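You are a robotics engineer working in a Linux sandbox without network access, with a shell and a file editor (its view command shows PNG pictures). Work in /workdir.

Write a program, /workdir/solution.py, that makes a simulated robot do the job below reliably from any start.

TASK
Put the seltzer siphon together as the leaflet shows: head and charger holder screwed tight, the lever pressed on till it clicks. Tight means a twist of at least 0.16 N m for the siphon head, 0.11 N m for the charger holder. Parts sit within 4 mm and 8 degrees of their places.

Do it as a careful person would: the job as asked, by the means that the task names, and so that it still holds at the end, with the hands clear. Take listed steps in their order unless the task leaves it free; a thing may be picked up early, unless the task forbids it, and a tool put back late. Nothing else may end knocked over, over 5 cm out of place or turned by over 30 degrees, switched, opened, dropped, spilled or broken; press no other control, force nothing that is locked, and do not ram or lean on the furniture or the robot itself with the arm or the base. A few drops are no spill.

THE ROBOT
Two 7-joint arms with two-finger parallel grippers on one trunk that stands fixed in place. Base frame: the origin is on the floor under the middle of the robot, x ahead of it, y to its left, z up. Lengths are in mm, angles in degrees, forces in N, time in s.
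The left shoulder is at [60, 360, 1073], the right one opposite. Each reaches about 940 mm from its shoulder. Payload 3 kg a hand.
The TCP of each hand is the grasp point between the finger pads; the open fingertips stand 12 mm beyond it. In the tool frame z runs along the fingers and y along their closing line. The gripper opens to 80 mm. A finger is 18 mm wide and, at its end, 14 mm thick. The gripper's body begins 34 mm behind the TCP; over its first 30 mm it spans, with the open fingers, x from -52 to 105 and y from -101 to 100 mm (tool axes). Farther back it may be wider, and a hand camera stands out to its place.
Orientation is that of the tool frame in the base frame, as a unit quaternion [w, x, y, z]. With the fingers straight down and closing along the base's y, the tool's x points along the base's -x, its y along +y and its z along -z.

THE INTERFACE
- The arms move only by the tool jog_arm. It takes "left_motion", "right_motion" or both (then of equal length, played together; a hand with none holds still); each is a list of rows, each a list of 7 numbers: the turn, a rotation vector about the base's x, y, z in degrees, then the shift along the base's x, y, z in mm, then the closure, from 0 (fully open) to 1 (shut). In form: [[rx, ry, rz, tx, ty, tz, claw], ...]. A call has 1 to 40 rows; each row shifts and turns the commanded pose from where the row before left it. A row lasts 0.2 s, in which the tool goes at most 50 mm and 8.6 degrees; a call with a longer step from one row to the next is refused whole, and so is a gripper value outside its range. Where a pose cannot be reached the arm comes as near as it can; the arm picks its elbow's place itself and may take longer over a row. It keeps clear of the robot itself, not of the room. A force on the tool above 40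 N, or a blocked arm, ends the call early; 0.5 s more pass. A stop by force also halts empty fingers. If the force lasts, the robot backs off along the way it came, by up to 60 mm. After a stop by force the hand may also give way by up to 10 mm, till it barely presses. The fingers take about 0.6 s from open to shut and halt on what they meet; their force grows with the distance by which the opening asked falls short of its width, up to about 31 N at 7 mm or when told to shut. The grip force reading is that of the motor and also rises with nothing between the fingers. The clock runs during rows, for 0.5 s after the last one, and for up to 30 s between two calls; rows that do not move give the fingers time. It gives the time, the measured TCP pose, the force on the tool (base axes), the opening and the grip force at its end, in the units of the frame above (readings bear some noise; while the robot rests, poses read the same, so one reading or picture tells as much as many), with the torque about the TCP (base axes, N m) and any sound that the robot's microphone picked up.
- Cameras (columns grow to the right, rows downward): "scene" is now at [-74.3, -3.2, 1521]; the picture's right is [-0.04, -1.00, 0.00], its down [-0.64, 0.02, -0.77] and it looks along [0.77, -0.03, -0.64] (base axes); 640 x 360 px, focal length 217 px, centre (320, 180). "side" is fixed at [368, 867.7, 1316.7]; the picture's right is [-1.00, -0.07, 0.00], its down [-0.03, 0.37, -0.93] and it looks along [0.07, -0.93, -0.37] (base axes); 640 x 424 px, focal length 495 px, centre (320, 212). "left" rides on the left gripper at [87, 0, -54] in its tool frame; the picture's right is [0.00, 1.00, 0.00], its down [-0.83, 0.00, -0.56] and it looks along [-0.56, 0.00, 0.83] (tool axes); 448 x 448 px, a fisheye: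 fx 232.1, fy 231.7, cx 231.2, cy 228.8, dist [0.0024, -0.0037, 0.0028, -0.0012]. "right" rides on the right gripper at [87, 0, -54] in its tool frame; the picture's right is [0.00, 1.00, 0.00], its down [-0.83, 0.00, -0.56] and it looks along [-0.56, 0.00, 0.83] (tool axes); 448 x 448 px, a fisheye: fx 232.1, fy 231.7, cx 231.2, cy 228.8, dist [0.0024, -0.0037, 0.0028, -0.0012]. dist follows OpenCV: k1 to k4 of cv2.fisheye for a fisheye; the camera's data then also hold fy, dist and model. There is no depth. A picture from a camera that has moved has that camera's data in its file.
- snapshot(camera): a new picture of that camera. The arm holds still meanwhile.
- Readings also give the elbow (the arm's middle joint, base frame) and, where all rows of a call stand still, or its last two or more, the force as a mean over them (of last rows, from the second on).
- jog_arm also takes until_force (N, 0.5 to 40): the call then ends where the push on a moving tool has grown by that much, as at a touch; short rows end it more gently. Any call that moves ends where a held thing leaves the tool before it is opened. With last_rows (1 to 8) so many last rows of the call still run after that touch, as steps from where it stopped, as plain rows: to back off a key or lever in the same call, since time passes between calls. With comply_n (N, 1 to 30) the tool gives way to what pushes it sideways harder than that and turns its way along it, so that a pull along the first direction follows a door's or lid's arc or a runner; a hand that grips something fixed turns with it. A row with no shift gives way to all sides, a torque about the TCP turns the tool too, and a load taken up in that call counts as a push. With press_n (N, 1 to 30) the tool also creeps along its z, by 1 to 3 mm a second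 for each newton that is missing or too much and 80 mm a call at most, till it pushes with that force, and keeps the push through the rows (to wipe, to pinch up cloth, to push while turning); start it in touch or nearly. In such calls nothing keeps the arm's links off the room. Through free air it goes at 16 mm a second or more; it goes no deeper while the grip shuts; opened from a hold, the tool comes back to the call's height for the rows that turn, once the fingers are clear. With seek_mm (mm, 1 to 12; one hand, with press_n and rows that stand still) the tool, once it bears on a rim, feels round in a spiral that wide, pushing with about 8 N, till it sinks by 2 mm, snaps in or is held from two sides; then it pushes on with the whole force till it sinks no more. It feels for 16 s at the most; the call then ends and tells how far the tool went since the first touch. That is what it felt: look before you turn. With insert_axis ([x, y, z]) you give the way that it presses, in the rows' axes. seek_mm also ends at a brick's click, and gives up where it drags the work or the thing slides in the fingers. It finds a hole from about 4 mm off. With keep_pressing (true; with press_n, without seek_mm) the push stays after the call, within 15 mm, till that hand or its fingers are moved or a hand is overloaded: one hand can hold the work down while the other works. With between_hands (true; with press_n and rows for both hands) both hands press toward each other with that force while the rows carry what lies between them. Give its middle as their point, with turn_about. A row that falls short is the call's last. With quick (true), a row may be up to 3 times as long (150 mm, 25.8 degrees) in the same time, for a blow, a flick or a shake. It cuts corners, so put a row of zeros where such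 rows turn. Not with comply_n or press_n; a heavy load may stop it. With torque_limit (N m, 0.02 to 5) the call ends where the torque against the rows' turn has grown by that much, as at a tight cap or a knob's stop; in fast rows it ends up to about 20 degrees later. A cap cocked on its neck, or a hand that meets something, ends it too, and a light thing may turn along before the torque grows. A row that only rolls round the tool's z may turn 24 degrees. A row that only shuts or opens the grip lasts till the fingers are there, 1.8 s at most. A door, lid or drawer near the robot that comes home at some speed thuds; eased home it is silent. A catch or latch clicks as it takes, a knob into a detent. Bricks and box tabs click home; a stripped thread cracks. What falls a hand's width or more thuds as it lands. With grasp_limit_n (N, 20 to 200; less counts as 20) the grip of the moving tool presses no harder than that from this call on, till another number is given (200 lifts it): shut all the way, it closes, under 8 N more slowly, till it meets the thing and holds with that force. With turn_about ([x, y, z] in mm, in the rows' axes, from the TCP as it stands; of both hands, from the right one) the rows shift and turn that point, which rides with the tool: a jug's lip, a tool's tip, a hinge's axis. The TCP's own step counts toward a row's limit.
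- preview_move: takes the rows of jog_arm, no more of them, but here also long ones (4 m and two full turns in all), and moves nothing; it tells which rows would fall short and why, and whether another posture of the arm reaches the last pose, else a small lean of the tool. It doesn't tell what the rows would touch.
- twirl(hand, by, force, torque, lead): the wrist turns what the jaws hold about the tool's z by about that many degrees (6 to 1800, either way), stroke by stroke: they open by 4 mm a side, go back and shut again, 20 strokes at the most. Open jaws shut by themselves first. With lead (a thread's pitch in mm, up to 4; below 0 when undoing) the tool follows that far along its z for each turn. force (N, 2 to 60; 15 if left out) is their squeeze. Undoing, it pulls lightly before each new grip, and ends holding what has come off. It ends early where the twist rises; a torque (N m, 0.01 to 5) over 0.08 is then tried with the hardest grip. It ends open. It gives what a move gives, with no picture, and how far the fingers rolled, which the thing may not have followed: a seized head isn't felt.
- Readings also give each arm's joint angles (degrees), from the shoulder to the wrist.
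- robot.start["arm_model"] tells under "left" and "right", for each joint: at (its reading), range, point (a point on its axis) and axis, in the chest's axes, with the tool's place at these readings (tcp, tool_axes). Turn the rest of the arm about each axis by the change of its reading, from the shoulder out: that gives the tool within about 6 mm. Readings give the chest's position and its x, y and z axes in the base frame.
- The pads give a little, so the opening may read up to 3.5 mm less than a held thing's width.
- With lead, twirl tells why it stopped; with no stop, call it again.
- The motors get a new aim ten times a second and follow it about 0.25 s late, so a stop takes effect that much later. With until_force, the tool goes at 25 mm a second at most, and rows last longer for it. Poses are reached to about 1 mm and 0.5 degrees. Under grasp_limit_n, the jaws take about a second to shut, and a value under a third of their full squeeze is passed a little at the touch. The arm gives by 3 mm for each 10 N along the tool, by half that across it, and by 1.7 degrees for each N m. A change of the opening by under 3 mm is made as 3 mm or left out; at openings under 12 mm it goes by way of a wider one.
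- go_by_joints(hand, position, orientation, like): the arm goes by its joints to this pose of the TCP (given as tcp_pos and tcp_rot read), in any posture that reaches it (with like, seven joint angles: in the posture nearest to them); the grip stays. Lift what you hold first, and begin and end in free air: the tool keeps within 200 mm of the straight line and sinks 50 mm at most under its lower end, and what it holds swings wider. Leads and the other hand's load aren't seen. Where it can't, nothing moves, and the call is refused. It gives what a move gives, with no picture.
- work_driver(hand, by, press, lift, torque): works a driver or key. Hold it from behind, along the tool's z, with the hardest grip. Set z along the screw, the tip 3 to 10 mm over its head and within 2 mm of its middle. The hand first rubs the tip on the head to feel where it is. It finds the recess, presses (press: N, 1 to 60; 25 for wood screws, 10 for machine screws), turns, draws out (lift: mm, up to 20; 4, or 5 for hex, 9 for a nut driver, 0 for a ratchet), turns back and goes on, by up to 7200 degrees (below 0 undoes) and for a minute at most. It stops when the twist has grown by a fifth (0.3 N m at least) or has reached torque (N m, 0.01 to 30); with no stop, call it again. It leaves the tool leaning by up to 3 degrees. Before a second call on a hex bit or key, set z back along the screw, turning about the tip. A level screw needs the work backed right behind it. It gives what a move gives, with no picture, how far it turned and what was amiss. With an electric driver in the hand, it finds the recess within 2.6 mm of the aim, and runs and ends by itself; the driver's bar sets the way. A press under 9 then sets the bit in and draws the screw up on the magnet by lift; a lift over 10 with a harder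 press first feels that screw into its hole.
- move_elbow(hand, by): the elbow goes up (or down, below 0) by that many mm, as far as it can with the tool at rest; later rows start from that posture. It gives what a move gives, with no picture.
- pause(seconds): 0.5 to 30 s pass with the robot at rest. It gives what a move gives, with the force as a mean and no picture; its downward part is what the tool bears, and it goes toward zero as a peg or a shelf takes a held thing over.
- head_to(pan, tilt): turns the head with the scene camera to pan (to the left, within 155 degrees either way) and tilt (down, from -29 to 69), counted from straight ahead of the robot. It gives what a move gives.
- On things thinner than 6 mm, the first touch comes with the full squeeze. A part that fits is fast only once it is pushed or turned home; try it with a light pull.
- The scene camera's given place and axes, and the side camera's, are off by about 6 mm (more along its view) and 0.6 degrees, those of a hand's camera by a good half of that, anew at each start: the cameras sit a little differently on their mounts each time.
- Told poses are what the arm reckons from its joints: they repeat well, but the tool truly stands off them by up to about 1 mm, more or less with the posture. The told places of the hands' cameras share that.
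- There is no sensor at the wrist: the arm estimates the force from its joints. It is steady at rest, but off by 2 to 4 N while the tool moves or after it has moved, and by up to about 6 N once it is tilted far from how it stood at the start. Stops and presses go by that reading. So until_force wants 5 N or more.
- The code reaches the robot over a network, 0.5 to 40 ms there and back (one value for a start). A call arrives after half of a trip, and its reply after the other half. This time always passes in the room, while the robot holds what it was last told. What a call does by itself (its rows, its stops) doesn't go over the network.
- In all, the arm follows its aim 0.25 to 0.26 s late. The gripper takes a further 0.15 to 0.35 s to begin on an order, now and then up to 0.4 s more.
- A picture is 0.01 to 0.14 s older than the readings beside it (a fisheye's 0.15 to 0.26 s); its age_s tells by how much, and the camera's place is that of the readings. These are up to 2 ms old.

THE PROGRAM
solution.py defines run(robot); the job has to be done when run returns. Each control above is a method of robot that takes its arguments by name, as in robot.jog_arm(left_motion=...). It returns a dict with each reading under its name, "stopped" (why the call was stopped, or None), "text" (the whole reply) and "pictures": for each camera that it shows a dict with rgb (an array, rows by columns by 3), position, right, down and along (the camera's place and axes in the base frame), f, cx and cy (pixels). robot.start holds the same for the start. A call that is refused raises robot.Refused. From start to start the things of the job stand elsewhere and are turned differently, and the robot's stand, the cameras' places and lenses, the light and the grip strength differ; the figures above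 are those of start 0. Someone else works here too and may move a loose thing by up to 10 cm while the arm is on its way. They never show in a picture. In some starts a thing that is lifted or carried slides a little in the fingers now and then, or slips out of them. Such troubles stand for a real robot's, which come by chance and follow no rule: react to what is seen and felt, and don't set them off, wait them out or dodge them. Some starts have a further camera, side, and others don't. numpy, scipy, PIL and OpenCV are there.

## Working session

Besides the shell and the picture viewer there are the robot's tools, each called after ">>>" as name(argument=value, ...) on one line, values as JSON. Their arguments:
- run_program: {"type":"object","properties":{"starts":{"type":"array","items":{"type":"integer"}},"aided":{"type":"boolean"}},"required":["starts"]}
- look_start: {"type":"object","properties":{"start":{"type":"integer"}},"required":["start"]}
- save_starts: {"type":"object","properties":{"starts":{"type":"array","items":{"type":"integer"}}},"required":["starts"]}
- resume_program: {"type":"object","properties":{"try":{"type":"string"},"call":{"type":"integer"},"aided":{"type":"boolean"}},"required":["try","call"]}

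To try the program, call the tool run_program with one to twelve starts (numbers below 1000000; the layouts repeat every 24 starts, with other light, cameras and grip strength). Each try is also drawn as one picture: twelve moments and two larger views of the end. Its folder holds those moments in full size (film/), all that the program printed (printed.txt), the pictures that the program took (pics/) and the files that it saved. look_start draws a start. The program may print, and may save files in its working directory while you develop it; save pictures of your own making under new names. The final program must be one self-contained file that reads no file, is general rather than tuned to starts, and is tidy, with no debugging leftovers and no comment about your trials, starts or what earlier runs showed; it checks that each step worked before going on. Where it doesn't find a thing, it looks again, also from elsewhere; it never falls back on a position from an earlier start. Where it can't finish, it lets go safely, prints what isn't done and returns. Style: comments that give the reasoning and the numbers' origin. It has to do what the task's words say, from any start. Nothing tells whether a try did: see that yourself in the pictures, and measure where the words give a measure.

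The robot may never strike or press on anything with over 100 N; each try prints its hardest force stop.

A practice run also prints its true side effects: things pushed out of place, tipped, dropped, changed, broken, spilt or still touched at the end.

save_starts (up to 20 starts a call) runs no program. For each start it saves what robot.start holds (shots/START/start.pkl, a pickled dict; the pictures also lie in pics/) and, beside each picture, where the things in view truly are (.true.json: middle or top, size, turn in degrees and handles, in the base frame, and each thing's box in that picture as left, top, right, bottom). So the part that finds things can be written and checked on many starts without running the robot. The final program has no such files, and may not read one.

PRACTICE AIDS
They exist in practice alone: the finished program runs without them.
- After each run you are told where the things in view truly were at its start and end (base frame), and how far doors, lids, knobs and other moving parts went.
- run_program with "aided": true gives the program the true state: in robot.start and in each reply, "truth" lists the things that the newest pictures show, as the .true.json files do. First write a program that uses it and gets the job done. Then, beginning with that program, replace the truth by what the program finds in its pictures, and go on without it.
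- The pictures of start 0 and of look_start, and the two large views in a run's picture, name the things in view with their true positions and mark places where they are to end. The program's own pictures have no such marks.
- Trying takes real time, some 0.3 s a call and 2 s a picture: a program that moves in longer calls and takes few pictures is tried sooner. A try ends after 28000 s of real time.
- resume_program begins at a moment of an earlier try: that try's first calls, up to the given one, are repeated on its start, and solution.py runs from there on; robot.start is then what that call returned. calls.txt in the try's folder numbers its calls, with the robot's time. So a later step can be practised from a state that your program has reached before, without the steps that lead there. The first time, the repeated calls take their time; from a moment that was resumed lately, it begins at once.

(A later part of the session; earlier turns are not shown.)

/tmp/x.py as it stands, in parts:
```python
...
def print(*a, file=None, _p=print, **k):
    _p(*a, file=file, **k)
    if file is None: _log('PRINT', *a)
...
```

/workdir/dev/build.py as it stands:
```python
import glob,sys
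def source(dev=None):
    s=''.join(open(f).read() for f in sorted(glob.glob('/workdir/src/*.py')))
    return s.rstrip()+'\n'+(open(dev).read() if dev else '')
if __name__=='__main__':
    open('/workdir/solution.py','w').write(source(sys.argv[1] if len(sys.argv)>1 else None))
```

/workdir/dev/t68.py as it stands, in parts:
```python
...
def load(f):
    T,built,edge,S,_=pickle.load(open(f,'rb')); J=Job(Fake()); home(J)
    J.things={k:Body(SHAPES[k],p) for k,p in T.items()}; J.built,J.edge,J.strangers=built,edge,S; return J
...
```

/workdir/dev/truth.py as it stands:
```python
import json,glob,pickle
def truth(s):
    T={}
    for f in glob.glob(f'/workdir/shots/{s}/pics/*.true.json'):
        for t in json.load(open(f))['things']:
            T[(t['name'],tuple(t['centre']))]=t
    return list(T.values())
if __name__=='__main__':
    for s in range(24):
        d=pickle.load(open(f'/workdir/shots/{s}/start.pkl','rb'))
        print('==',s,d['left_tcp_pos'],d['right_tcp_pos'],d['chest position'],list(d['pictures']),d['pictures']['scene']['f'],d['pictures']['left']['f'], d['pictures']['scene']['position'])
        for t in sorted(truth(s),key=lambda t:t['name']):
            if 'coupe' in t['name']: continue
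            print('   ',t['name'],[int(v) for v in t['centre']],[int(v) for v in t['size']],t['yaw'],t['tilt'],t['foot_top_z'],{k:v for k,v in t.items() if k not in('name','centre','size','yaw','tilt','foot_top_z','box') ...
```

View /workdir/runs/054_start197/film.png

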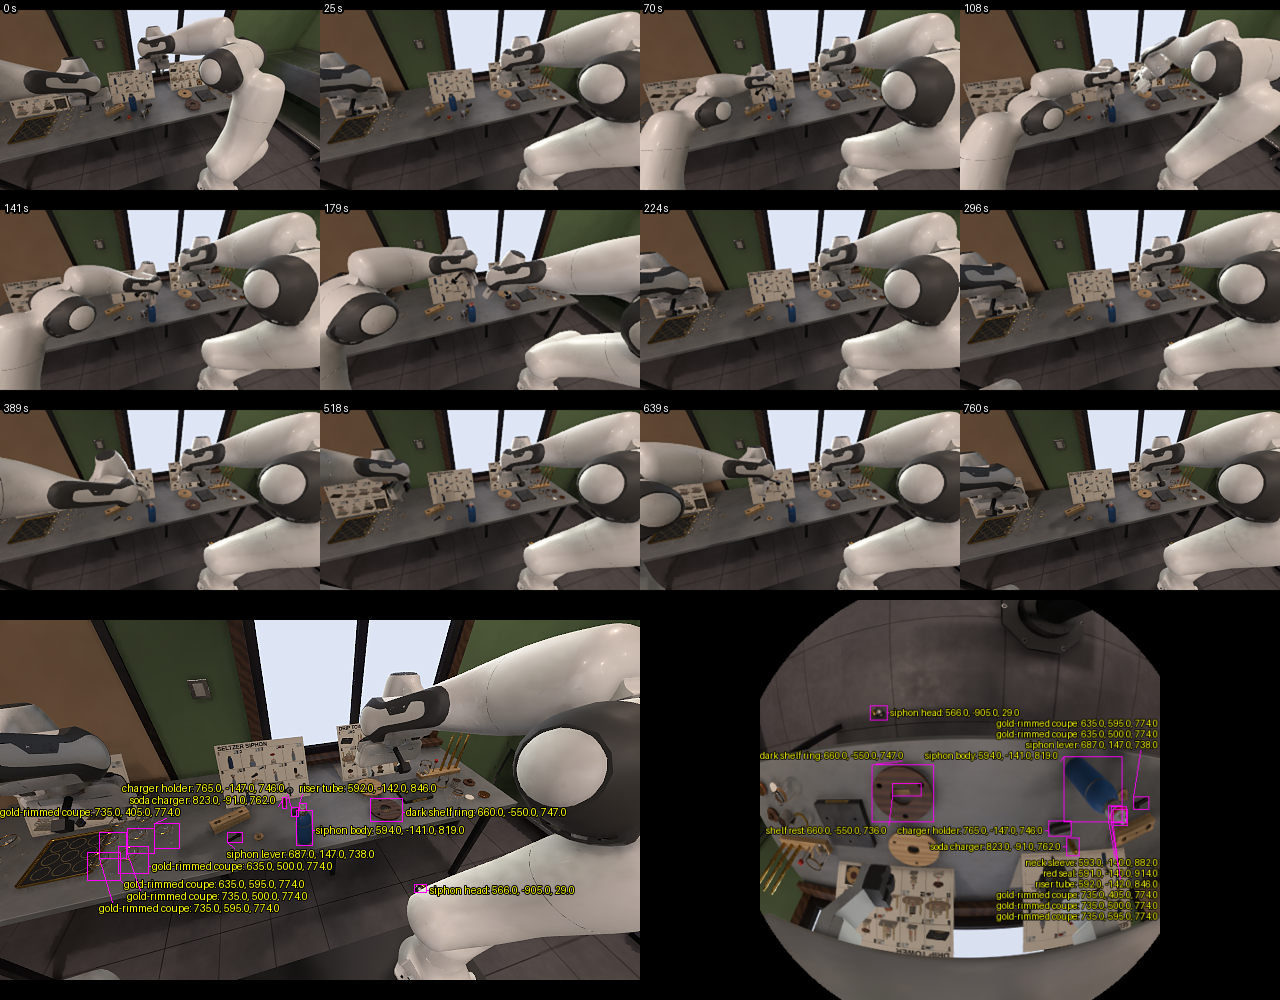

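```bash
cd /workdir && cat dev/wrap.py; cat dev/resume.py | head -60; grep -l "left the tool" runs/*/printed.txt | wc -l; python3 -c "import mujoco" ; nproc; cat dev/drop5.py
```

```text
# ======================= development logging (not part of the final program)
import pickle, sys, time, traceback
np.set_printoptions(precision=1, suppress=True, linewidth=200)
_NAMES = {'siphon body': 'bottle', 'neck sleeve': 'sleeve', 'red seal': 'seal', 'riser tube': 'tube', 'siphon head': 'head', 'siphon lever': 'lever', 'soda charger': 'charger', 'charger holder': 'holder'}
_S = {'n': 0, 'truth': {}, 'job': None, 'calls': 0, 'scores': [], 'log': None}
def _log(*a):
    if _S['log'] is None: _S['log'] = open('log.txt', 'w')
    j = _S['job']
    print('c%d t%.0f' % (_S['calls'], j.now['time'] if j else 0), *a, file=_S['log'], flush=True)
class _Robot:
    def __init__(s, r): s.r = r; s.start = r.start; s.Refused = r.Refused
    def __getattr__(s, k):
        def call(**kw):
            if _S['calls'] > 900: raise RuntimeError('dev cap')
            r = getattr(s.r, k)(**kw); _S['calls'] += 1
            if 'time' in r: print(_S['calls'], k, *['%s %s' % (n, r[n]) for n in r if n[:4] in ('left', 'righ', 'time', 'hear')], file=_S.setdefault('reads', open('reads.txt', 'a')), flush=True)
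            t = r.get('truth') or []
            if k == 'snapshot':
                for x in (t.get('things', []) if isinstance(t, dict) else t):
                    if x['name'] in _NAMES: _S['truth'][_NAMES[x['name']]] = x
            if r.get('stopped') or r.get('heard') or 'short' in r.get('text', ''):
                h = 'left' if 'left_motion' in kw else 'right'
                _log('   !', h[0], str(r.get('stopped'))[:110], r.get('heard') or '', 'F', r.get(h + '_contact_force'), [l[:150] for l in r['text'].split('\n') if 'short' in l] or '')
            return r
        return call
def _err(job, name):
    t = _S['truth'].get(name); b = job.things.get(name)
    if b is None: return name + ' unknown'
    pose = job.pose(b.hand) @ b.pose if b.hand else b.pose
    if not t: return '%s@%s' % (name, pose[:3, 3])
    c = {'head': (19, 14, 32.3), 'lever': (-21.5, 0, 8.5)}.get(name, (0, 0, b.shape.middle[2]))
    s = '%s err%s' % (name, carried(pose, c) - t['centre'])
    if name in ('head', 'lever'): s += ' dyaw %.1f' % wrapped(heading(pose[:3, 0]) - t['yaw'])
    if t['tilt'] or lean(pose) > .7: s += ' lean %.1f/%s' % (lean(pose), t['tilt'])
    return s
def _patch(cls, k, after):
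    f = getattr(cls, k)
    def g(self, *a, **kw):
        _S['job'] = self; _S['scores'] = []; r = None
        try:
            r = f(self, *a, **kw); return r
        finally:
            try: after(self, r, *a, **kw)
            except Exception as e: _log('LOGERR', k, repr(e)[:80])
    setattr(cls, k, g)
_agreement = agreement; _LENIENT = False
def agreement(*a, **k):
    v = _agreement(*a, **k); _S['scores'].append(round(float(v), 2))
    if _LENIENT and a[0] and {sys._getframe(1).f_code.co_name, sys._getframe(2).f_code.co_name} & {'confirm', 'sight', 'inspect'}:
        t = _S['truth'].get(next(k for k in SHAPES if SHAPES[k] is a[1].shape))
        if t and length(carried(a[0][0].pose_of(a[1]), a[1].shape.middle) - t['centre']) < 7: return 1.0
    return v
_look0 = Rig.look
def _look(self, *hands):
    _S['truth'] = {}
    P = _look0(self, *hands); _S['n'] += 1
    pickle.dump({'pics': [(p.hand, p.data) for p in P], 'tools': {h: b.pose for h, b in P[0].tools.items()}, 'open': {h: self.opening(h) for h in HANDS},
                 'mounts': {h: m.pose for h, m in self.mounts.items()}, 'things': {k: (b.pose, b.hand) for k, b in self.things.items()}, 'built': list(self.built),
                 'truth': dict(_S['truth']), 'by': sys._getframe(1).f_code.co_name, 'strangers': self.strangers.astype(np.int16), 'edge': self.edge, 'greys': dict(self.greys), 'told': self.told_mounts, 'turned': dict(self.turned), 'now': {k: v for k, v in self.now.items() if k not in ('pictures', 'truth')}}, open('k%03d.pkl' % _S['n'], 'wb'))
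    return P
Rig.look = _look
def _name(job, body): return next(k for k, b in job.things.items() if b is body)
def _six(T): return np.r_[T[:3, 3], turn_between(np.eye(4), T)]
_patch(Bench, 'survey', lambda s, r, *a: _log('survey k%d missing' % _S['n'], r, 'edge', s.edge, 'strangers', len(s.strangers), '; '.join(_err(s, k) for k in s.things)))
_patch(Bench, 'confirm', lambda s, r, n, h, *a, **k: _log(' confirm k%d' % _S['n'], h[0], _err(s, n), _S['scores']))
_patch(Bench, 'sight', lambda s, r, h, b=None: _log(' sight k%d' % _S['n'], _err(s, 'head' if 'head' in s.built else 'bottle'), '|', (_err(s, _name(s, b)) + ' slid %s' % _six(_S['grasp'] @ b.pose) if 'grasp' in _S else '') if b else '', _S['scores']))
_fit = fit
def fit(pictures, bodies, *a, **k):
    _fit(pictures, bodies, *a, **k)
    if bodies: _S['fitted'] = bodies[0].pose
_patch(Job, 'sits', lambda s, r, n, *a: _log(' inspect', _err(s, n), r, 'off', carried(_S['fitted'], SHAPES[n].top) - carried(s.seat(n), SHAPES[n].top), 'turn %.1f' % length(turn_between(_S['fitted'], s.seat(n, _S['fitted']))), _S['scores']))
def _took(s, r, n, p):
    _S['grasp'] = p.grasp; _log('take', n, p.hand, 'cost %.1f' % p.cost, 'at', spots_of(s.pose(p.hand), p.hand)[0], 'op', s.opening(p.hand), s.now[p.hand + '_grip_force'])
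_patch(Handling, 'take', _took)
_patch(Handling, 'sink', lambda s, r, h, *a, **k: _log(' sank', [round(s.height(k), 1) for k in SEATS if k in s.things and s.things[k].hand == h and SEATS[k].base in s.built], 'at', spots_of(s.pose(h), h)[0], 'op', s.opening(h)))
_patch(Job, 'stroke', lambda s, r, n, h, *a: _log(' stroke', n, 'turned %.0f' % s.turned[n], 'tight', r, 'z %.1f' % s.pose(h)[2, 3], _S.pop('tw', '')))
_patch(Job, 'twist', lambda s, r, h: _S.setdefault('tw', []).append(round(r, 2)))
_attempt = Job.attempt
def _traced(self, *a):
    try: return _attempt(self, *a)
    except Exception: _log(traceback.format_exc()); raise
Job.attempt = _traced
_run = run
def print(*a, file=None, _p=print, **k):
    _p(*a, file=file, **k)
    if file is None: _log('PRINT', *a)
def run(robot):
    t = time.time()
    try: _run(_Robot(robot))
    except Exception: print('CRASH', traceback.format_exc()[-150:]); _log(traceback.format_exc())
    _log('final', {k: (t['centre'], t['yaw'], t['tilt']) for k, t in _S['truth'].items()})
    _log('end; real %.0f cpu %.0f' % (time.time() - t, time.process_time()))
# resume.py 030s15 k [extra.py]: builds a solution.py that takes up the job with the knowledge of look k
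import sys,subprocess,base64,zlib
from vt import *
_,B,d=loadk(sys.argv[1].replace('s','_start'),int(sys.argv[2])); st=pickle.load(open('/workdir/shots/0/start.pkl','rb'))
def plain(x):
    if isinstance(x,dict): return {k:plain(v) for k,v in x.items()}
    if isinstance(x,(list,tuple)): return [plain(v) for v in x]
    return x.tolist() if hasattr(x,'tolist') else x
S=plain({k:d.get(k) for k in ('mounts','things','built','strangers','edge','greys','told','turned')}); S['told']=S['told'] or {h:MOUNT.tolist() for h in HANDS}
S0=loadk(sys.argv[1].replace('s','_start'),9)[2]['strangers']; S['clutter']=S0.tolist()
S['start']=plain({k:st[k] for k in ('arm_model','chest position','chest axes')})
code='''
import base64, zlib
_R = pickle.loads(zlib.decompress(base64.b64decode(%r)))
_init = Job.__init__
def _resumed(self, robot):
    r = dict(robot.pause(seconds=0.5)); r.update(_R['start']); r['pictures'] = {h: robot.snapshot(camera=h)['pictures'][h] for h in HANDS}; robot.start = r
    _init(self, robot); _S['job'] = self
    for h in HANDS: self.mounts[h].pose = np.array(_R['mounts'][h]); self.told_mounts[h] = np.array(_R['told'][h]); self.greys[h] = np.array(_R['greys'][h]); self.closure[h] = 1 - self.opening(h) / 80
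    self.things = {k: Body(SHAPES[k], np.array(T), h) for k, (T, h) in _R['things'].items()}
    self.built, self.edge, self.strangers, self.calibrated = _R['built'], _R['edge'], np.array(_R['strangers'], float), True
    self.turned = _R['turned'] or self.turned; self.clutter = np.array(_R['clutter'], float)
    for k, (step, n) in list(STEPS.items())[:-1]:
        if n in self.built and (step is not Job.screw or n != self.built[-1] or self.turned[n] > 700): del STEPS[k]
Job.__init__ = _resumed
'''%base64.b64encode(zlib.compress(pickle.dumps(S))).decode()
open('/tmp/res.py','w').write(open('/workdir/dev/wrap.py').read()+code+''.join(open(a).read() for a in sys.argv[3:]))
subprocess.run(['python3','/workdir/dev/build.py','/tmp/res.py'],cwd='/workdir'); print(d['built'],d['by'])
45
2
# lets go of the sleeve over the rack, and of two parts just over their seats, to practise the recovery
_rng = np.random.default_rng(); _rack = [1]; _todo = set(_rng.choice(['sleeve', 'tube', 'head', 'lever', 'charger', 'holder'], 2, replace=False))
_carry = Handling.carry
def _release(self, h, name, back):
    self.grip(h, self.opening(h) + 22); self.now = self.robot.pause(seconds=3); _log('DROP', name); self.slide(h, shift(*back) @ self.pose(h)); self.grip(h, 0); self.check_hold(h)
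def _dropping(self, name, place):
    if name == 'sleeve' and _rack:
        _rack.pop(); h = self.things[name].hand; rack = self.things['rack'].pose
        to = unit((rack - self.pose(h) @ self.things[name].pose)[:3, 3] * (1, 1, 0))
        self.slide(h, shift(*turn(z=_rng.uniform(-100, 100))[:3, :3] @ to * _rng.uniform(7, 14)) @ self.pose(h) @ turn(y=_rng.uniform(-6, 6)))
        _release(self, h, name, -40 * self.pose(h)[:3, 2])
    _carry(self, name, place)
Handling.carry = _dropping
_line = Job.line_up
def _lined(self, name, hand, within, aside=(0, 0)):
    _line(self, name, hand, within, aside)
    if within == 1 and name in _todo:
        _todo.remove(name); self.rise(hand, -8, 3); _release(self, hand, name, -60 * self.pose(hand)[:3, 2])
Job.line_up = _lined
```

```bash
cd /workdir && grep -H "left the tool\|slipped out" runs/0[45]*/printed.txt | cut -c1-170 | head -90
```

```text
runs/040_start139/printed.txt:bottle: the left hand didn't arrive: stopped in row 5 (left hand): the held thing left the tool; the commanded pose is now the measured one
runs/040_start139/printed.txt:seal: the right hand didn't arrive: stopped in row 8 (right hand): the held thing left the tool; the commanded pose is now the measured one
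runs/040_start139/printed.txt:seal: the right hand didn't arrive: stopped in row 12 (right hand): the held thing left the tool; the commanded pose is now the measured one
runs/040_start140/printed.txt:tube: the left hand didn't arrive: stopped in row 14 (left hand): the held thing left the tool; the commanded pose is now the measured one
runs/042_start140/printed.txt:lever: the right hand didn't arrive: stopped in row 19 (right hand): the held thing left the tool; the commanded pose is now the measured on
runs/042_start146/printed.txt:charger: the left hand didn't arrive: stopped in row 13 (left hand): the held thing left the tool; the commanded pose is now the measured on
runs/043_start0/printed.txt:sleeve: the part has slipped out of the fingers
runs/043_start12/printed.txt:lever: the part has slipped out of the fingers
runs/043_start12/printed.txt:charger: the part has slipped out of the fingers
runs/043_start12/printed.txt:holder: the part has slipped out of the fingers
runs/043_start16/printed.txt:seal: the part has slipped out of the fingers
runs/043_start16/printed.txt:tube: the part has slipped out of the fingers
runs/043_start20/printed.txt:head: the part has slipped out of the fingers
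runs/043_start20/printed.txt:lever: the part has slipped out of the fingers
runs/043_start20/printed.txt:charger: the part has slipped out of the fingers
runs/043_start3/printed.txt:seal: the part has slipped out of the fingers
runs/043_start3/printed.txt:lever: the part has slipped out of the fingers
runs/043_start3/printed.txt:charger: the part has slipped out of the fingers
runs/043_start5/printed.txt:sleeve: the part has slipped out of the fingers
runs/043_start5/printed.txt:head: the part has slipped out of the fingers
runs/043_start5/printed.txt:lever: the part has slipped out of the fingers
runs/043_start7/printed.txt:sleeve: the part has slipped out of the fingers
runs/043_start7/printed.txt:tube: the part has slipped out of the fingers
runs/043_start7/printed.txt:lever: the part has slipped out of the fingers
runs/043_start9/printed.txt:seal: the part has slipped out of the fingers
runs/043_start9/printed.txt:seal: the right hand didn't arrive: stopped in row 6 (right hand): the held thing left the tool; the commanded pose is now the measured one
runs/044_start1/printed.txt:seal: the part has slipped out of the fingers
runs/044_start1/printed.txt:tube: the part has slipped out of the fingers
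runs/044_start16/printed.txt:seal: the part has slipped out of the fingers
runs/044_start16/printed.txt:tube: the part has slipped out of the fingers
runs/044_start21/printed.txt:seal: the part has slipped out of the fingers
runs/044_start21/printed.txt:tube: the part has slipped out of the fingers
runs/044_start21/printed.txt:head: the right hand didn't arrive: stopped in row 4 (right hand): the held thing left the tool; the commanded pose is now the measured one
runs/044_start4/printed.txt:seal: the part has slipped out of the fingers
runs/044_start4/printed.txt:tube: the part has slipped out of the fingers
runs/044_start8/printed.txt:seal: the part has slipped out of the fingers
runs/044_start8/printed.txt:tube: the part has slipped out of the fingers
runs/044_start9/printed.txt:seal: the part has slipped out of the fingers
runs/044_start9/printed.txt:tube: the part has slipped out of the fingers
runs/044_start9/printed.txt:charger: the left hand didn't arrive: stopped in row 17 (left hand): the held thing left the tool; the commanded pose is now the measured one
runs/045_start156/printed.txt:head: the right hand didn't arrive: stopped in row 5 (right hand): the held thing left the tool; the commanded pose is now the measured one
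runs/045_start157/printed.txt:sleeve: the part has slipped out of the fingers
runs/045_start157/printed.txt:lever: the part has slipped out of the fingers
runs/045_start157/printed.txt:lever: the right hand didn't arrive: stopped in row 6 (right hand): the held thing left the tool; the commanded pose is now the measured one
runs/046_start150/printed.txt:sleeve: the part has slipped out of the fingers
runs/046_start150/printed.txt:sleeve: the part has slipped out of the fingers
runs/046_start157/printed.txt:sleeve: the part has slipped out of the fingers
runs/046_start157/printed.txt:charger: the part has slipped out of the fingers
runs/046_start157/printed.txt:holder: the right hand didn't arrive: stopped in row 6 (right hand): the held thing left the tool; the commanded pose is now the measured on
runs/046_start159/printed.txt:sleeve: the part has slipped out of the fingers
runs/046_start159/printed.txt:lever: the part has slipped out of the fingers
runs/046_start160/printed.txt:sleeve: the part has slipped out of the fingers
runs/046_start161/printed.txt:sleeve: the part has slipped out of the fingers
runs/046_start161/printed.txt:sleeve: the part has slipped out of the fingers
runs/046_start162/printed.txt:sleeve: the part has slipped out of the fingers
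runs/046_start163/printed.txt:sleeve: the part has slipped out of the fingers
runs/046_start163/printed.txt:sleeve: the part has slipped out of the fingers
runs/046_start164/printed.txt:sleeve: the part has slipped out of the fingers
runs/046_start164/printed.txt:sleeve: the part has slipped out of the fingers
runs/047_start159/printed.txt:sleeve: the part has slipped out of the fingers
runs/047_start159/printed.txt:lever: the part has slipped out of the fingers
runs/047_start159/printed.txt:holder: the part has slipped out of the fingers
runs/047_start165/printed.txt:sleeve: the part has slipped out of the fingers
runs/047_start165/printed.txt:sleeve: the part has slipped out of the fingers
runs/047_start165/printed.txt:charger: the part has slipped out of the fingers
runs/047_start166/printed.txt:sleeve: the part has slipped out of the fingers
runs/047_start166/printed.txt:seal: the right hand didn't arrive: stopped in row 8 (right hand): the held thing left the tool; the commanded pose is now the measured one
runs/047_start166/printed.txt:lever: the right hand didn't arrive: stopped in row 4 (right hand): the held thing left the tool; the commanded pose is now the measured one
runs/047_start166/printed.txt:lever: the part has slipped out of the fingers
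runs/047_start166/printed.txt:charger: the part has slipped out of the fingers
runs/047_start167/printed.txt:sleeve: the part has slipped out of the fingers
runs/048_start168/printed.txt:lever: the right hand didn't arrive: stopped in row 12 (right hand): the held thing left the tool; the commanded pose is now the measured on
runs/048_start172/printed.txt:lever: the right hand didn't arrive: stopped in row 6 (right hand): the held thing left the tool; the commanded pose is now the measured one
runs/048_start172/printed.txt:lever: the right hand didn't arrive: stopped in row 15 (right hand): the held thing left the tool; the commanded pose is now the measured on
runs/048_start178/printed.txt:bottle: the right hand didn't arrive: stopped in row 5 (right hand): the held thing left the tool; the commanded pose is now the measured on
runs/048_start178/printed.txt:lever: the right hand didn't arrive: stopped in row 6 (right hand): the held thing left the tool; the commanded pose is now the measured one
runs/048_start178/printed.txt:charger: the right hand didn't arrive: stopped in row 11 (right hand): the held thing left the tool; the commanded pose is now the measured 
runs/048_start179/printed.txt:charger: the right hand didn't arrive: stopped in row 3 (right hand): the held thing left the tool; the commanded pose is now the measured o
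runs/053_start183/printed.txt:charger: the right hand didn't arrive: stopped in row 5 (right hand): the held thing left the tool; the commanded pose is now the measured o
runs/053_start184/printed.txt:bottle: the right hand didn't arrive: stopped in row 6 (right hand): the held thing left the tool; the commanded pose is now the measured on
runs/053_start184/printed.txt:holder: the right hand didn't arrive: stopped in row 6 (right hand): the held thing left the tool; the commanded pose is now the measured on
runs/053_start185/printed.txt:lever: the right hand didn't arrive: stopped in row 13 (right hand): the held thing left the tool; the commanded pose is now the measured on
runs/053_start185/printed.txt:lever: the right hand didn't arrive: stopped in row 7 (right hand): the held thing left the tool; the commanded pose is now the measured one
runs/053_start189/printed.txt:holder: the right hand didn't arrive: stopped in row 15 (right hand): the held thing left the tool; the commanded pose is now the measured o
runs/054_start192/printed.txt:seal: the right hand didn't arrive: stopped in row 8 (right hand): the held thing left the tool; the commanded pose is now the measured one
runs/054_start192/printed.txt:holder: the right hand didn't arrive: stopped in row 12 (right hand): the held thing left the tool; the commanded pose is now the measured o
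runs/054_start197/printed.txt:head: the left hand didn't arrive: stopped in row 13 (left hand): the held thing left the tool; the commanded pose is now the measured one
runs/054_start199/printed.txt:holder: the left hand didn't arrive: stopped in row 10 (left hand): the held thing left the tool; the commanded pose is now the measured one
runs/054_start201/printed.txt:sleeve: the left hand didn't arrive: stopped in row 13 (left hand): the held thing left the tool; the commanded pose is now the measured one
runs/054_start203/printed.txt:holder: the right hand didn't arrive: stopped in row 9 (right hand): the held thing left the tool; the commanded pose is now the measured on
```

```bash
cd /workdir && python3 dev/build.py dev/wrap.py && python3 -c "import solution" && cat dev/state.py | head -60 && cat dev/vt.py | head -60
```

```text
# a Job in the state of a run at call c with things from look k (no robot)
from vt import *
import re,ast
def reading(run,c):
    d=sorted(glob.glob('/workdir/runs/'+run+'*'),key=len)[0]; last=None
    for l in open(d+'/reads.txt'):
        if int(l.split()[0])<=c: last=l
    r={}
    for h in HANDS:
        for k in ('tcp_pos','tcp_rot','joint angles','moment'): r[h+'_'+k]=ast.literal_eval(re.findall(h+'_'+k+r' (\[[^\]]*\])',last)[0])
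        r[h+'_opening']=float(re.findall(h+r'_opening ([-\d.]+)',last)[0])
    return r
class Fake:
    class Refused(Exception): pass
    def __init__(s): s.start=pickle.load(open('/workdir/shots/0/start.pkl','rb'))
def state(run,k,c):
    run=run.replace('s','_start'); J=Job(Fake()); J.pics,J.things,d=loadk(run,k)
    J.now=reading(run,c); J.built=d['built']; J.edge=d['edge']; J.strangers=d['strangers'].astype(float); J.d=d
    J.closure={h:1-J.opening(h)/80 for h in HANDS}; J.look=lambda *h: J.pics
    for P in J.pics: J.mounts[P.hand]=P.mount
    return J
# test helpers: load the sources, stored pictures and truth
import sys,glob,pickle,time; sys.path.insert(0,'/workdir/dev')
for _f in sorted(glob.glob('/workdir/src/*.py')): exec(compile(open(_f).read(),_f,'exec'))
from geo import hcat,vcat
from truth import truth
np.set_printoptions(precision=2,suppress=True,linewidth=170)
def rpose(r,h):
    q=r[h+'_tcp_rot']; T=shift(*r[h+'_tcp_pos']); T[:3,:3]=Rotation.from_quat([*q[1:],q[0]]).as_matrix(); return T
def cpose(p):
    T=shift(*p['position']); T[:3,:3]=Rotation.from_matrix(np.c_[p['right'],p['down'],p['along']]).as_matrix(); return T
def loadpics(files):
    told={};mounts={};out=[]
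    for f in files:
        d=pickle.load(open(f,'rb')); r=d['read']; p=d['pic']
        if p.get('model')!='fisheye': continue
        C=cpose(p); h=min(HANDS,key=lambda h:length(carried(rpose(r,h),[87,0,-54])-C[:3,3]))
        if h not in told: told[h]=inverse(rpose(r,h))@C; mounts[h]=Body(None,told[h].copy(),h)
        tools={k:Body(None,rpose(r,k)) for k in HANDS}; tools[h].pose=C@inverse(told[h])
        P=Picture(p,h,mounts[h],tools,{k:r[k+'_opening'] or -1.8 for k in HANDS},np.array([90,85,82.])); P.truth=d['truth']; P.file=f; out.append(P)
    return out,mounts,told
NAMES={'siphon body':'bottle','neck sleeve':'sleeve','red seal':'seal','riser tube':'tube','siphon head':'head','siphon lever':'lever','soda charger':'charger','charger holder':'holder'}
def true_bodies(things):
    B={}
    if isinstance(things,dict): things=things['things']
    for t in things:
        k=NAMES.get(t['name'])
        if not k: continue
        T=shift(*t['centre'])@turn(z=t['yaw'])
        if t['tilt']>45: T=T@turn(y=90)
        T=T@shift(z=-t['size'][2]/2)
        if k=='head': T=T@shift(-19,-14)
        if k=='lever': T=T@shift(21.5)
        if t['tilt']<2: T[2,3]=t['foot_top_z'][0]
        B[k]=Body(SHAPES[k],T)
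    if 'tube' in B and B['tube'].pose[2,3]<740 and 'sleeve' in B and B['sleeve'].pose[2,3]<760:
        p=B['tube'].pose[:3,3]; B['rack']=Body(SHAPES['rack'],shift(p[0],p[1],TABLE)@turn(z=heading(B['tube'].pose[:3,0])))
    if 'seal' in B and B['seal'].pose[2,3]<760: B['peg']=Body(SHAPES['peg'],shift(*B['seal'].pose[:2,3],TABLE))
    return B
def draw(P,bodies,others=(),size=300,pad=1.25,centre=None,half=None,gam=.65,dots=True,text=''):
    O=[Outline(P,b,[*bodies,*others]) for b in bodies]
    px=np.vstack([o.pixels for o in O])
    if centre is None:
        if not len(px): return np.zeros((size,size,3),np.uint8)
        centre=(px.min(0)+px.max(0))/2; half=max(12,(px.max(0)-px.min(0)).max()/2*pad)
    S=size/(2*half); M=np.array([[-S,0,size/2+S*centre[0]],[0,-S,size/2+S*centre[1]]])
    im=cv2.warpAffine(np.ascontiguousarray(P.data['rgb'][:,:,::-1]),M,(size,size),flags=cv2.INTER_CUBIC)
    im=(255*(im/255.)**gam).astype(np.uint8)
    if dots:
        for o in O:
            for u,b in zip(o.pixels@M[:,:2].T+M[:,2],o.border):
                cv2.circle(im,tuple(np.round(u*16).astype(int)),10,(0,255,0) if b else (255,0,255),-1,cv2.LINE_AA,4)
    cv2.putText(im,text,(2,12),0,.42,(0,255,255))
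    return im
def grid(ims,cols,out='/workdir/dev/v.png'):
    cv2.imwrite(out,vcat([hcat(ims[i:i+cols]) for i in range(0,len(ims),cols)]))
def six(T): return np.r_[T[:3,3],turn_between(np.eye(4),T)]
def loadk(run,*ks):
    """pictures and things as the program had them at its look number k"""
    d0=sorted(glob.glob('/workdir/runs/'+run+'*'),key=len)[0]; pics=[]; mounts=None
    for k in ks[::-1]:
```

>>> run_program(starts=[192,193,197,199,201], aided=true)

```text
start 192: the program ran to its end; ended at 937 s after 482 calls; force stops 0; side effects: none; picture: runs/055_start192/film.png
truly, at the start (base frame, mm): siphon body middle [806.0, -127.0, 819.0], turned 88.0 degrees; neck sleeve middle [830.0, 164.0, 779.0], turned -88.0 degrees; red seal middle [718.0, -38.0, 752.0], turned -102.0 degrees; riser tube middle [831.0, 109.0, 825.0], turned -88.0 degrees; soda charger middle [701.0, 162.0, 762.0], turned -98.0 degrees; siphon head middle [845.0, -272.0, 762.0], turned 6.0 degrees; siphon lever middle [708.0, -306.0, 738.0], turned -167.0 degrees; charger holder middle [841.0, -32.0, 746.0], turned 176.0 degrees; gold-rimmed coupe middle [785.0, 305.0, 774.0], turned -90.0 degrees; gold-rimmed coupe middle [685.0, 400.0, 774.0], turned -90.0 degrees; drying block middle [831.0, 109.0, 750.0], turned -88.0 degrees; gold-rimmed coupe middle [785.0, 400.0, 774.0], turned -90.0 degrees; drying peg middle [718.0, -38.0, 743.0], turned -102.0 degrees; gold-rimmed coupe middle [685.0, 495.0, 774.0], turned -90.0 degrees
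truly, at the end (base frame, mm): siphon body middle [642.0, 61.0, 819.0], turned 126.0 degrees; neck sleeve middle [642.0, 62.0, 882.0], turned -81.0 degrees; red seal middle [642.0, 61.0, 914.0], turned -99.0 degrees; riser tube middle [642.0, 61.0, 846.0], turned -75.0 degrees; soda charger middle [625.0, 97.0, 950.0], turned -89.0 degrees; siphon head middle [654.0, 82.0, 928.0], turned 26.0 degrees; siphon lever middle [623.0, 52.0, 959.0], turned 27.0 degrees; charger holder middle [625.0, 97.0, 962.0], turned 32.0 degrees; gold-rimmed coupe middle [685.0, 400.0, 774.0], turned -90.0 degrees; gold-rimmed coupe middle [685.0, 495.0, 774.0], turned -90.0 degrees; gold-rimmed coupe middle [785.0, 400.0, 774.0], turned -90.0 degrees; gold-rimmed coupe middle [785.0, 495.0, 774.0], turned -90.0 degrees; gold-rimmed coupe middle [785.0, 305.0, 774.0], turned -90.0 degrees
sleeve: the sleeve isn't where it was
The head is tight: 0.39 N m after 723 degrees.
lever: the right hand didn't arrive: stopped in row 10 (right hand): the held thing left the tool; the commanded pose is now the measured one
lever: the right hand didn't arrive: stopped in row 9 (right hand): the held thing left the tool; the commanded pose is now the measured one
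holder: the right hand didn't arrive: stopped in row 9 (right hand): the held thing left the tool; the commanded pose is now the measured one
The holder is tight: 0.58 N m after 729 degrees.
The siphon is put together.

start 193: the program ran to its end; ended at 847 s after 431 calls; force stops 0; side effects: none; picture: runs/055_start193/film.png
truly, at the start (base frame, mm): siphon body middle [680.0, 179.0, 819.0], turned -62.0 degrees; neck sleeve middle [824.0, 194.0, 779.0], turned -81.0 degrees; red seal middle [607.0, 28.0, 752.0], turned -105.0 degrees; riser tube middle [832.0, 139.0, 825.0], turned -81.0 degrees; soda charger middle [782.0, -88.0, 762.0], turned -5.0 degrees; siphon head middle [728.0, -274.0, 762.0], turned 157.0 degrees; siphon lever middle [875.0, -193.0, 738.0], turned -82.0 degrees; charger holder middle [777.0, -379.0, 746.0], turned -56.0 degrees; gold-rimmed coupe middle [635.0, 450.0, 774.0], turned -90.0 degrees; gold-rimmed coupe middle [735.0, 355.0, 774.0], turned -90.0 degrees; gold-rimmed coupe middle [735.0, 450.0, 774.0], turned -90.0 degrees; gold-rimmed coupe middle [635.0, 545.0, 774.0], turned -90.0 degrees; drying peg middle [607.0, 28.0, 743.0], turned -105.0 degrees; gold-rimmed coupe middle [735.0, 545.0, 774.0], turned -90.0 degrees
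truly, at the end (base frame, mm): siphon body middle [701.0, -1.0, 819.0], turned -70.0 degrees; neck sleeve middle [701.0, -1.0, 882.0], turned -100.0 degrees; red seal middle [702.0, -1.0, 914.0], turned -111.0 degrees; riser tube middle [702.0, 0.0, 846.0], turned -74.0 degrees; soda charger middle [668.0, -24.0, 950.0], turned -25.0 degrees; siphon head middle [678.0, 7.0, 928.0], turned 125.0 degrees; siphon lever middle [713.0, -18.0, 959.0], turned 125.0 degrees; charger holder middle [668.0, -24.0, 962.0], turned -140.0 degrees; gold-rimmed coupe middle [635.0, 450.0, 774.0], turned -90.0 degrees; gold-rimmed coupe middle [635.0, 545.0, 774.0], turned -90.0 degrees; gold-rimmed coupe middle [735.0, 355.0, 774.0], turned -90.0 degrees; gold-rimmed coupe middle [735.0, 450.0, 774.0], turned -90.0 degrees; gold-rimmed coupe middle [735.0, 545.0, 774.0], turned -90.0 degrees; dark shelf ring middle [660.0, -600.0, 747.0], turned -90.0 degrees; shelf rest middle [660.0, -600.0, 736.0], turned -90.0 degrees
bottle: the left hand didn't arrive: stopped in row 5 (left hand): the held thing left the tool; the commanded pose is now the measured one
bottle: the left hand didn't arrive: stopped in row 6 (left hand): the held thing left the tool; the commanded pose is now the measured one
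The head is tight: 0.50 N m after 730 degrees.
The holder is tight: 0.36 N m after 748 degrees.
The siphon is put together.

start 197: the program ran to its end; ended at 736 s after 381 calls; force stops 0; side effects: none; picture: runs/055_start197/film.png
truly, at the start (base frame, mm): siphon body middle [765.0, -4.0, 819.0], turned -49.0 degrees; neck sleeve middle [766.0, 212.0, 779.0], turned -67.0 degrees; red seal middle [662.0, 47.0, 752.0], turned -117.0 degrees; riser tube middle [788.0, 162.0, 825.0], turned -67.0 degrees; soda charger middle [823.0, -91.0, 762.0], turned -166.0 degrees; siphon head middle [651.0, -91.0, 762.0], turned -178.0 degrees; siphon lever middle [687.0, 147.0, 738.0], turned -61.0 degrees; charger holder middle [765.0, -147.0, 746.0], turned -75.0 degrees; drying peg middle [662.0, 47.0, 743.0], turned -117.0 degrees; gold-rimmed coupe middle [735.0, 405.0, 774.0], turned -90.0 degrees; drying block middle [788.0, 162.0, 750.0], turned -67.0 degrees; gold-rimmed coupe middle [635.0, 500.0, 774.0], turned -90.0 degrees
truly, at the end (base frame, mm): siphon body middle [594.0, -139.0, 819.0], turned -52.0 degrees; neck sleeve middle [595.0, -139.0, 882.0], turned -41.0 degrees; red seal middle [594.0, -139.0, 914.0], turned -105.0 degrees; riser tube middle [594.0, -140.0, 846.0], turned -16.0 degrees; siphon head middle [589.0, -162.0, 928.0], turned -138.0 degrees; siphon lever middle [610.0, -125.0, 959.0], turned -138.0 degrees; charger holder middle [621.0, -168.0, 962.0], turned -88.0 degrees; gold-rimmed coupe middle [635.0, 500.0, 774.0], turned -90.0 degrees; gold-rimmed coupe middle [735.0, 405.0, 774.0], turned -90.0 degrees; gold-rimmed coupe middle [635.0, 595.0, 774.0], turned -90.0 degrees; gold-rimmed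 coupe middle [735.0, 500.0, 774.0], turned -90.0 degrees; dark shelf ring middle [660.0, -550.0, 747.0], turned -90.0 degrees; shelf rest middle [660.0, -550.0, 736.0], turned -90.0 degrees; gold-rimmed coupe middle [735.0, 595.0, 774.0], turned -90.0 degrees
The head is tight: 0.58 N m after 719 degrees.
holder: the holder isn't where it was
The holder is tight: 0.29 N m after 742 degrees.
The siphon is put together.

start 199: the program ran to its end; ended at 885 s after 429 calls; force stops 0; side effects: none; picture: runs/055_start199/film.png
truly, at the start (base frame, mm): siphon body middle [720.0, -72.0, 819.0], turned -124.0 degrees; neck sleeve middle [799.0, 183.0, 779.0], turned -53.0 degrees; red seal middle [644.0, 92.0, 752.0], turned -108.0 degrees; riser tube middle [833.0, 139.0, 825.0], turned -53.0 degrees; soda charger middle [620.0, 12.0, 762.0], turned -113.0 degrees; siphon head middle [736.0, -220.0, 762.0], turned -149.0 degrees; siphon lever middle [726.0, -395.0, 738.0], turned 42.0 degrees; charger holder middle [852.0, -247.0, 746.0], turned 51.0 degrees; drying peg middle [644.0, 92.0, 743.0], turned -108.0 degrees
truly, at the end (base frame, mm): siphon body middle [637.0, -76.0, 819.0], turned -88.0 degrees; neck sleeve middle [636.0, -76.0, 882.0], turned -62.0 degrees; red seal middle [635.0, -77.0, 914.0], turned -114.0 degrees; riser tube middle [636.0, -77.0, 846.0], turned -51.0 degrees; soda charger middle [651.0, -113.0, 950.0], turned -93.0 degrees; siphon head middle [624.0, -96.0, 928.0], turned -159.0 degrees; siphon lever middle [657.0, -69.0, 959.0], turned -160.0 degrees; charger holder middle [651.0, -113.0, 962.0], turned -14.0 degrees; gold-rimmed coupe middle [635.0, 450.0, 774.0], turned -90.0 degrees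; gold-rimmed coupe middle [635.0, 545.0, 774.0], turned -90.0 degrees; gold-rimmed coupe middle [735.0, 355.0, 774.0], turned -90.0 degrees; gold-rimmed coupe middle [735.0, 450.0, 774.0], turned -90.0 degrees; gold-rimmed coupe middle [735.0, 545.0, 774.0], turned -90.0 degrees; dark shelf ring middle [660.0, -600.0, 747.0], turned -90.0 degrees; shelf rest middle [660.0, -600.0, 736.0], turned -90.0 degrees
head: the right hand didn't arrive: stopped in row 8 (right hand): the held thing left the tool; the commanded pose is now the measured one
The head is tight: 0.51 N m after 731 degrees.
The holder is tight: 0.38 N m after 737 degrees.
The siphon is put together.

start 201: the program ran to its end; ended at 639 s after 344 calls; force stops 0; side effects: none; picture: runs/055_start201/film.png
truly, at the start (base frame, mm): siphon body middle [613.0, 20.0, 819.0], turned 87.0 degrees; neck sleeve middle [884.0, 193.0, 779.0], turned -100.0 degrees; red seal middle [685.0, 70.0, 752.0], turned -87.0 degrees; riser tube middle [875.0, 138.0, 825.0], turned -100.0 degrees; soda charger middle [735.0, -68.0, 762.0], turned -179.0 degrees; siphon head middle [765.0, -149.0, 762.0], turned 96.0 degrees; siphon lever middle [681.0, -40.0, 738.0], turned 75.0 degrees; charger holder middle [646.0, -170.0, 746.0], turned -37.0 degrees; gold-rimmed coupe middle [735.0, 355.0, 774.0], turned -90.0 degrees; gold-rimmed coupe middle [635.0, 450.0, 774.0], turned -90.0 degrees; gold-rimmed coupe middle [735.0, 450.0, 774.0], turned -90.0 degrees; drying peg middle [685.0, 70.0, 743.0], turned -87.0 degrees; gold-rimmed coupe middle [835.0, 450.0, 774.0], turned -90.0 degrees; drying block middle [874.0, 139.0, 750.0], turned -100.0 degrees; gold-rimmed coupe middle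 [635.0, 545.0, 774.0], turned -90.0 degrees; gold-rimmed coupe middle [735.0, 545.0, 774.0], turned -90.0 degrees
truly, at the end (base frame, mm): siphon body middle [596.0, 157.0, 819.0], turned 83.0 degrees; neck sleeve middle [596.0, 156.0, 882.0], turned -105.0 degrees; red seal middle [595.0, 155.0, 914.0], turned -89.0 degrees; riser tube middle [596.0, 155.0, 846.0], turned -115.0 degrees; soda charger middle [557.0, 156.0, 950.0], turned 150.0 degrees; siphon head middle [582.0, 175.0, 928.0], turned 91.0 degrees; siphon lever middle [596.0, 135.0, 959.0], turned 89.0 degrees; charger holder middle [556.0, 156.0, 962.0], turned -170.0 degrees; gold-rimmed coupe middle [635.0, 450.0, 774.0], turned -90.0 degrees; gold-rimmed coupe middle [635.0, 545.0, 774.0], turned -90.0 degrees; gold-rimmed coupe middle [735.0, 355.0, 774.0], turned -90.0 degrees; gold-rimmed coupe middle [735.0, 450.0, 774.0], turned -90.0 degrees; gold-rimmed coupe middle [735.0, 545.0, 774.0], turned -90.0 degrees; dark shelf ring middle [660.0, -600.0, 747.0], turned -90.0 degrees; shelf rest middle [660.0, -600.0, 736.0], turned -90.0 degrees
truly, parts that move: light switch rocker turns from -7 (shut) to 7 (open) degrees: 7 at the start, 7 to 7 on the way, 7 at the end
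The head is tight: 0.32 N m after 708 degrees.
The holder is tight: 0.30 N m after 733 degrees.
The siphon is put together.
```

```bash
cd /workdir && cat > dev/pl.py <<'E'
# lists the pictures of an unaided run with call number, time and tool position
import sys,glob,json,numpy as np
d='/workdir/runs/'+sys.argv[1].replace('s','_start'); lo,hi=(float(x) for x in sys.argv[2:4])
calls=[l.split() for l in open(d+'/calls.txt')]; n=0; out=[]
for c in calls:
    t=float(c[1])
    if c[3]=='snapshot':
        n+=1; f=glob.glob(d+'/pics/%03d_*.json'%n)
        if not f: continue
        j=json.load(open(f[0])); R=np.c_[j['right'],j['down'],j['along']]@np.linalg.inv(np.c_[[0,1,0],[-.83,0,-.56],[-.56,0,.83]])
        p=np.array(j['position'])-R@[87,0,-54]
        if lo<=t<=hi: out.append('\nc%s t%.0f pic%d %s %s'%(c[0],t,n,f[0].split('_')[-1][0],p.round()))
    elif lo<=t<=hi: out.append(' | %s %.1f'%(c[0],t))
print(''.join(out))
E
python3 dev/pl.py 054s197 250 320; python3 dev/pl.py 054s199 540 610
```

```text
 | 137 253.5 | 139 256.1
c140 t256 pic44 l [ 594. -139.  946.] | 141 261.0 | 142 262.9 | 143 278.3 | 144 281.7 | 146 284.7 | 148 288.5 | 150 291.2
c151 t291 pic48 l [765. 214. 839.] | 152 296.2 | 153 297.9 | 154 299.0 | 155 301.9 | 157 304.8 | 159 308.6 | 161 311.3
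c162 t311 pic52 l [765. 213. 794.] | 163 316.3
 | 282 542.0 | 284 545.2 | 286 549.0 | 288 551.8 | 290 556.8 | 291 571.6 | 292 575.0
c293 t575 pic78 l [641.  92. 838.] | 294 578.4 | 296 582.1 | 298 585.0 | 300 590.0 | 301 591.4 | 302 592.5 | 303 595.7
c304 t596 pic82 l [644.  91. 754.] | 305 598.9 | 307 602.7 | 309 605.4
```

```bash
cd /workdir && ls runs/054_start197/pics | grep png | head -60 | tr '\n' ' '; grep -c snapshot runs/054_start197/calls.txt; ls runs/054_start197/pics | grep -c png; awk '{print $4}' runs/054_start197/calls.txt | sort | uniq -c; head -30 runs/054_start197/calls.txt | tr '\n' ';'
```

```text
000_left.png 000_right.png 000_scene.png 000_side.png 006_left.png 009_left.png 011_left.png 014_left.png 020_right.png 023_right.png 025_right.png 028_right.png 032_left.png 044_left.png 048_left.png 052_left.png 059_left.png 060_right.png 064_left.png 065_right.png 071_left.png 072_right.png 077_left.png 081_left.png 088_left.png 089_right.png 092_left.png 093_right.png 099_left.png 100_right.png 105_left.png 108_left.png 115_left.png 116_right.png 120_left.png 121_right.png 128_left.png 129_right.png 134_left.png 137_left.png 149_left.png 151_left.png 153_left.png 156_left.png 160_right.png 163_right.png 165_right.png 167_right.png 173_left.png 175_left.png 177_left.png 179_left.png 185_right.png 187_right.png 189_right.png 191_right.png 197_left.png 199_left.png 201_left.png 203_left.png 114
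118
     12 go_by_joints
    204 jog_arm
    114 snapshot
1 1.8 s jog_arm;2 4.4 s jog_arm;3 5.5 s jog_arm;4 8.6 s jog_arm;5 8.6 s snapshot;6 11.7 s jog_arm;7 11.7 s snapshot;8 15.5 s jog_arm;9 15.5 s snapshot;10 18.2 s jog_arm;11 18.2 s snapshot;12 23.2 s jog_arm;13 24.8 s go_by_joints;14 26.6 s jog_arm;15 29.6 s jog_arm;16 29.6 s snapshot;17 32.5 s jog_arm;18 32.5 s snapshot;19 36.3 s jog_arm;20 36.3 s snapshot;21 39.0 s jog_arm;22 39.0 s snapshot;23 44.0 s jog_arm;24 63.7 s jog_arm;25 63.7 s snapshot;26 64.5 s jog_arm;27 67.2 s jog_arm;28 67.9 s jog_arm;29 69.9 s jog_arm;30 70.7 s jog_arm;
```

```bash
cd /workdir && python3 - <<'E'
s=open('dev/pl.py').read()
s=s.replace("n+=1; f=glob.glob(d+'/pics/%03d_*.json'%n)","f=[F.pop(0)]; n=int(f[0].split('/')[-1].split('_')[0])")
s=s.replace("for c in calls:","F=sorted((f for f in glob.glob(d+'/pics/*.json') if '/000_' not in f and 'true' not in f),key=lambda f:int(f.split('/')[-1].split('_')[0]))\nfor c in calls:")
open('dev/pl.py','w').write(s)
E
python3 dev/pl.py 054s197 250 300; echo; python3 dev/pl.py 054s199 520 575
```

```text
 | 137 253.5
c138 t254 pic165 r [ 690. -330. 1051.] | 139 256.1
c140 t256 pic167 r [ 739. -169. 1051.] | 141 261.0 | 142 262.9 | 143 278.3 | 144 281.7
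c145 t282 pic173 l [ 610.   20. 1050.] | 146 284.7
c147 t285 pic175 l [ 610.   20. 1050.] | 148 288.5
c149 t288 pic177 l [ 609.   20. 1050.] | 150 291.2
c151 t291 pic179 l [ 650. -130. 1050.] | 152 296.2 | 153 297.9 | 154 299.0

 | 271 520.7
c272 t521 pic311 l [ 690.  151. 1050.] | 273 523.9
c274 t524 pic314 l [ 691.  150. 1050.] | 275 527.7
c276 t528 pic316 l [ 690.  150. 1050.] | 277 530.3
c278 t530 pic318 l [ 729.   -0. 1049.] | 279 535.5 | 280 537.4 | 281 538.9 | 282 542.0
c283 t542 pic323 r [ 690. -330. 1050.] | 284 545.2
c285 t545 pic325 r [ 690. -330. 1050.] | 286 549.0
c287 t549 pic327 r [ 690. -329. 1050.] | 288 551.8
c289 t552 pic330 r [ 740. -170. 1051.] | 290 556.8 | 291 571.6 | 292 575.0
```

```bash
cd /workdir; python3 dev/pl.py 054s197 195 232; echo; python3 dev/pl.py 054s199 480 522; echo; python3 dev/pl.py 054s192 740 1000 | grep -v "105[01]\.\]\|1049\.\]"
```

```text
 | 108 196.1 | 109 199.5 | 110 204.2
c111 t204 pic134 l [668. -77. 837.] | 112 205.0 | 113 208.9
c114 t209 pic137 l [668. -77. 762.] | 115 209.6 | 116 211.6 | 117 212.5 | 118 215.7 | 119 217.8 | 120 219.3 | 121 222.4 | 122 223.9 | 123 227.1
c124 t227 pic149 l [ 690.  150. 1050.] | 125 230.2
c126 t230 pic151 l [ 691.  150. 1050.]

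 | 253 485.2 | 254 488.0 | 255 489.5 | 256 491.8 | 257 496.0 | 258 499.2
c259 t499 pic298 l [601. 187. 838.] | 260 500.0 | 261 504.3
c262 t504 pic301 l [604. 184. 747.] | 263 505.1 | 264 506.8 | 265 507.7 | 266 511.2 | 267 512.8 | 268 514.3 | 269 516.5 | 270 517.8 | 271 520.7
c272 t521 pic311 l [ 690.  151. 1050.]

 | 369 740.6
c370 t741 pic415 r [835. -34. 837.] | 371 741.3 | 372 745.5
c373 t746 pic418 r [836. -34. 755.] | 374 746.2 | 375 747.5 | 376 748.4 | 377 751.1 | 378 753.9 | 379 755.2 | 380 757.3 | 381 761.4 | 382 763.3 | 383 768.4
c384 t768 pic430 r [ 637. -133.  835.] | 385 769.1 | 386 773.4
c387 t773 pic433 r [ 636. -135.  746.] | 388 774.2 | 389 775.7 | 390 776.6 | 391 780.4 | 392 782.1 | 393 783.6 | 394 787.6 | 395 788.7 | 396 791.6
c408 t812 pic455 r [ 689. -331. 1048.] | 409 815.4
c432 t886 pic480 r [ 692. -331. 1048.] | 433 890.0
c434 t890 pic482 r [ 690. -328. 1048.] | 435 892.8
c452 t954 pic501 r [ 691. -331. 1048.] | 453 956.7
c458 t963 pic507 r [ 739. -170. 1048.] | 459 968.2 | 460 969.5 | 461 985.2 | 462 988.6
```

```bash
cd /workdir && cat > solution.py <<'E'
def run(robot):
    r = robot.start
    print({k: v for k, v in r.items() if k in ('time', 'left_tcp_pos', 'right_tcp_pos', 'left_tcp_rot', 'right_tcp_rot', 'left_opening', 'right_opening', 'stopped', 'heard')})
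    def show(r):
        t = r.get('truth') or []
        t = t.get('things', []) if isinstance(t, dict) else t
        print(r.get('time'), [(x['name'][-6:], x['centre'], x['tilt']) for x in t if x['name'] in ('siphon head', 'charger holder')], r.get('heard'))
    for i in range(6):
        show(robot.snapshot(camera='scene'))
        print(robot.pause(seconds=0.5).get('heard'), end=' ')
E
```

```text
(no output)
```

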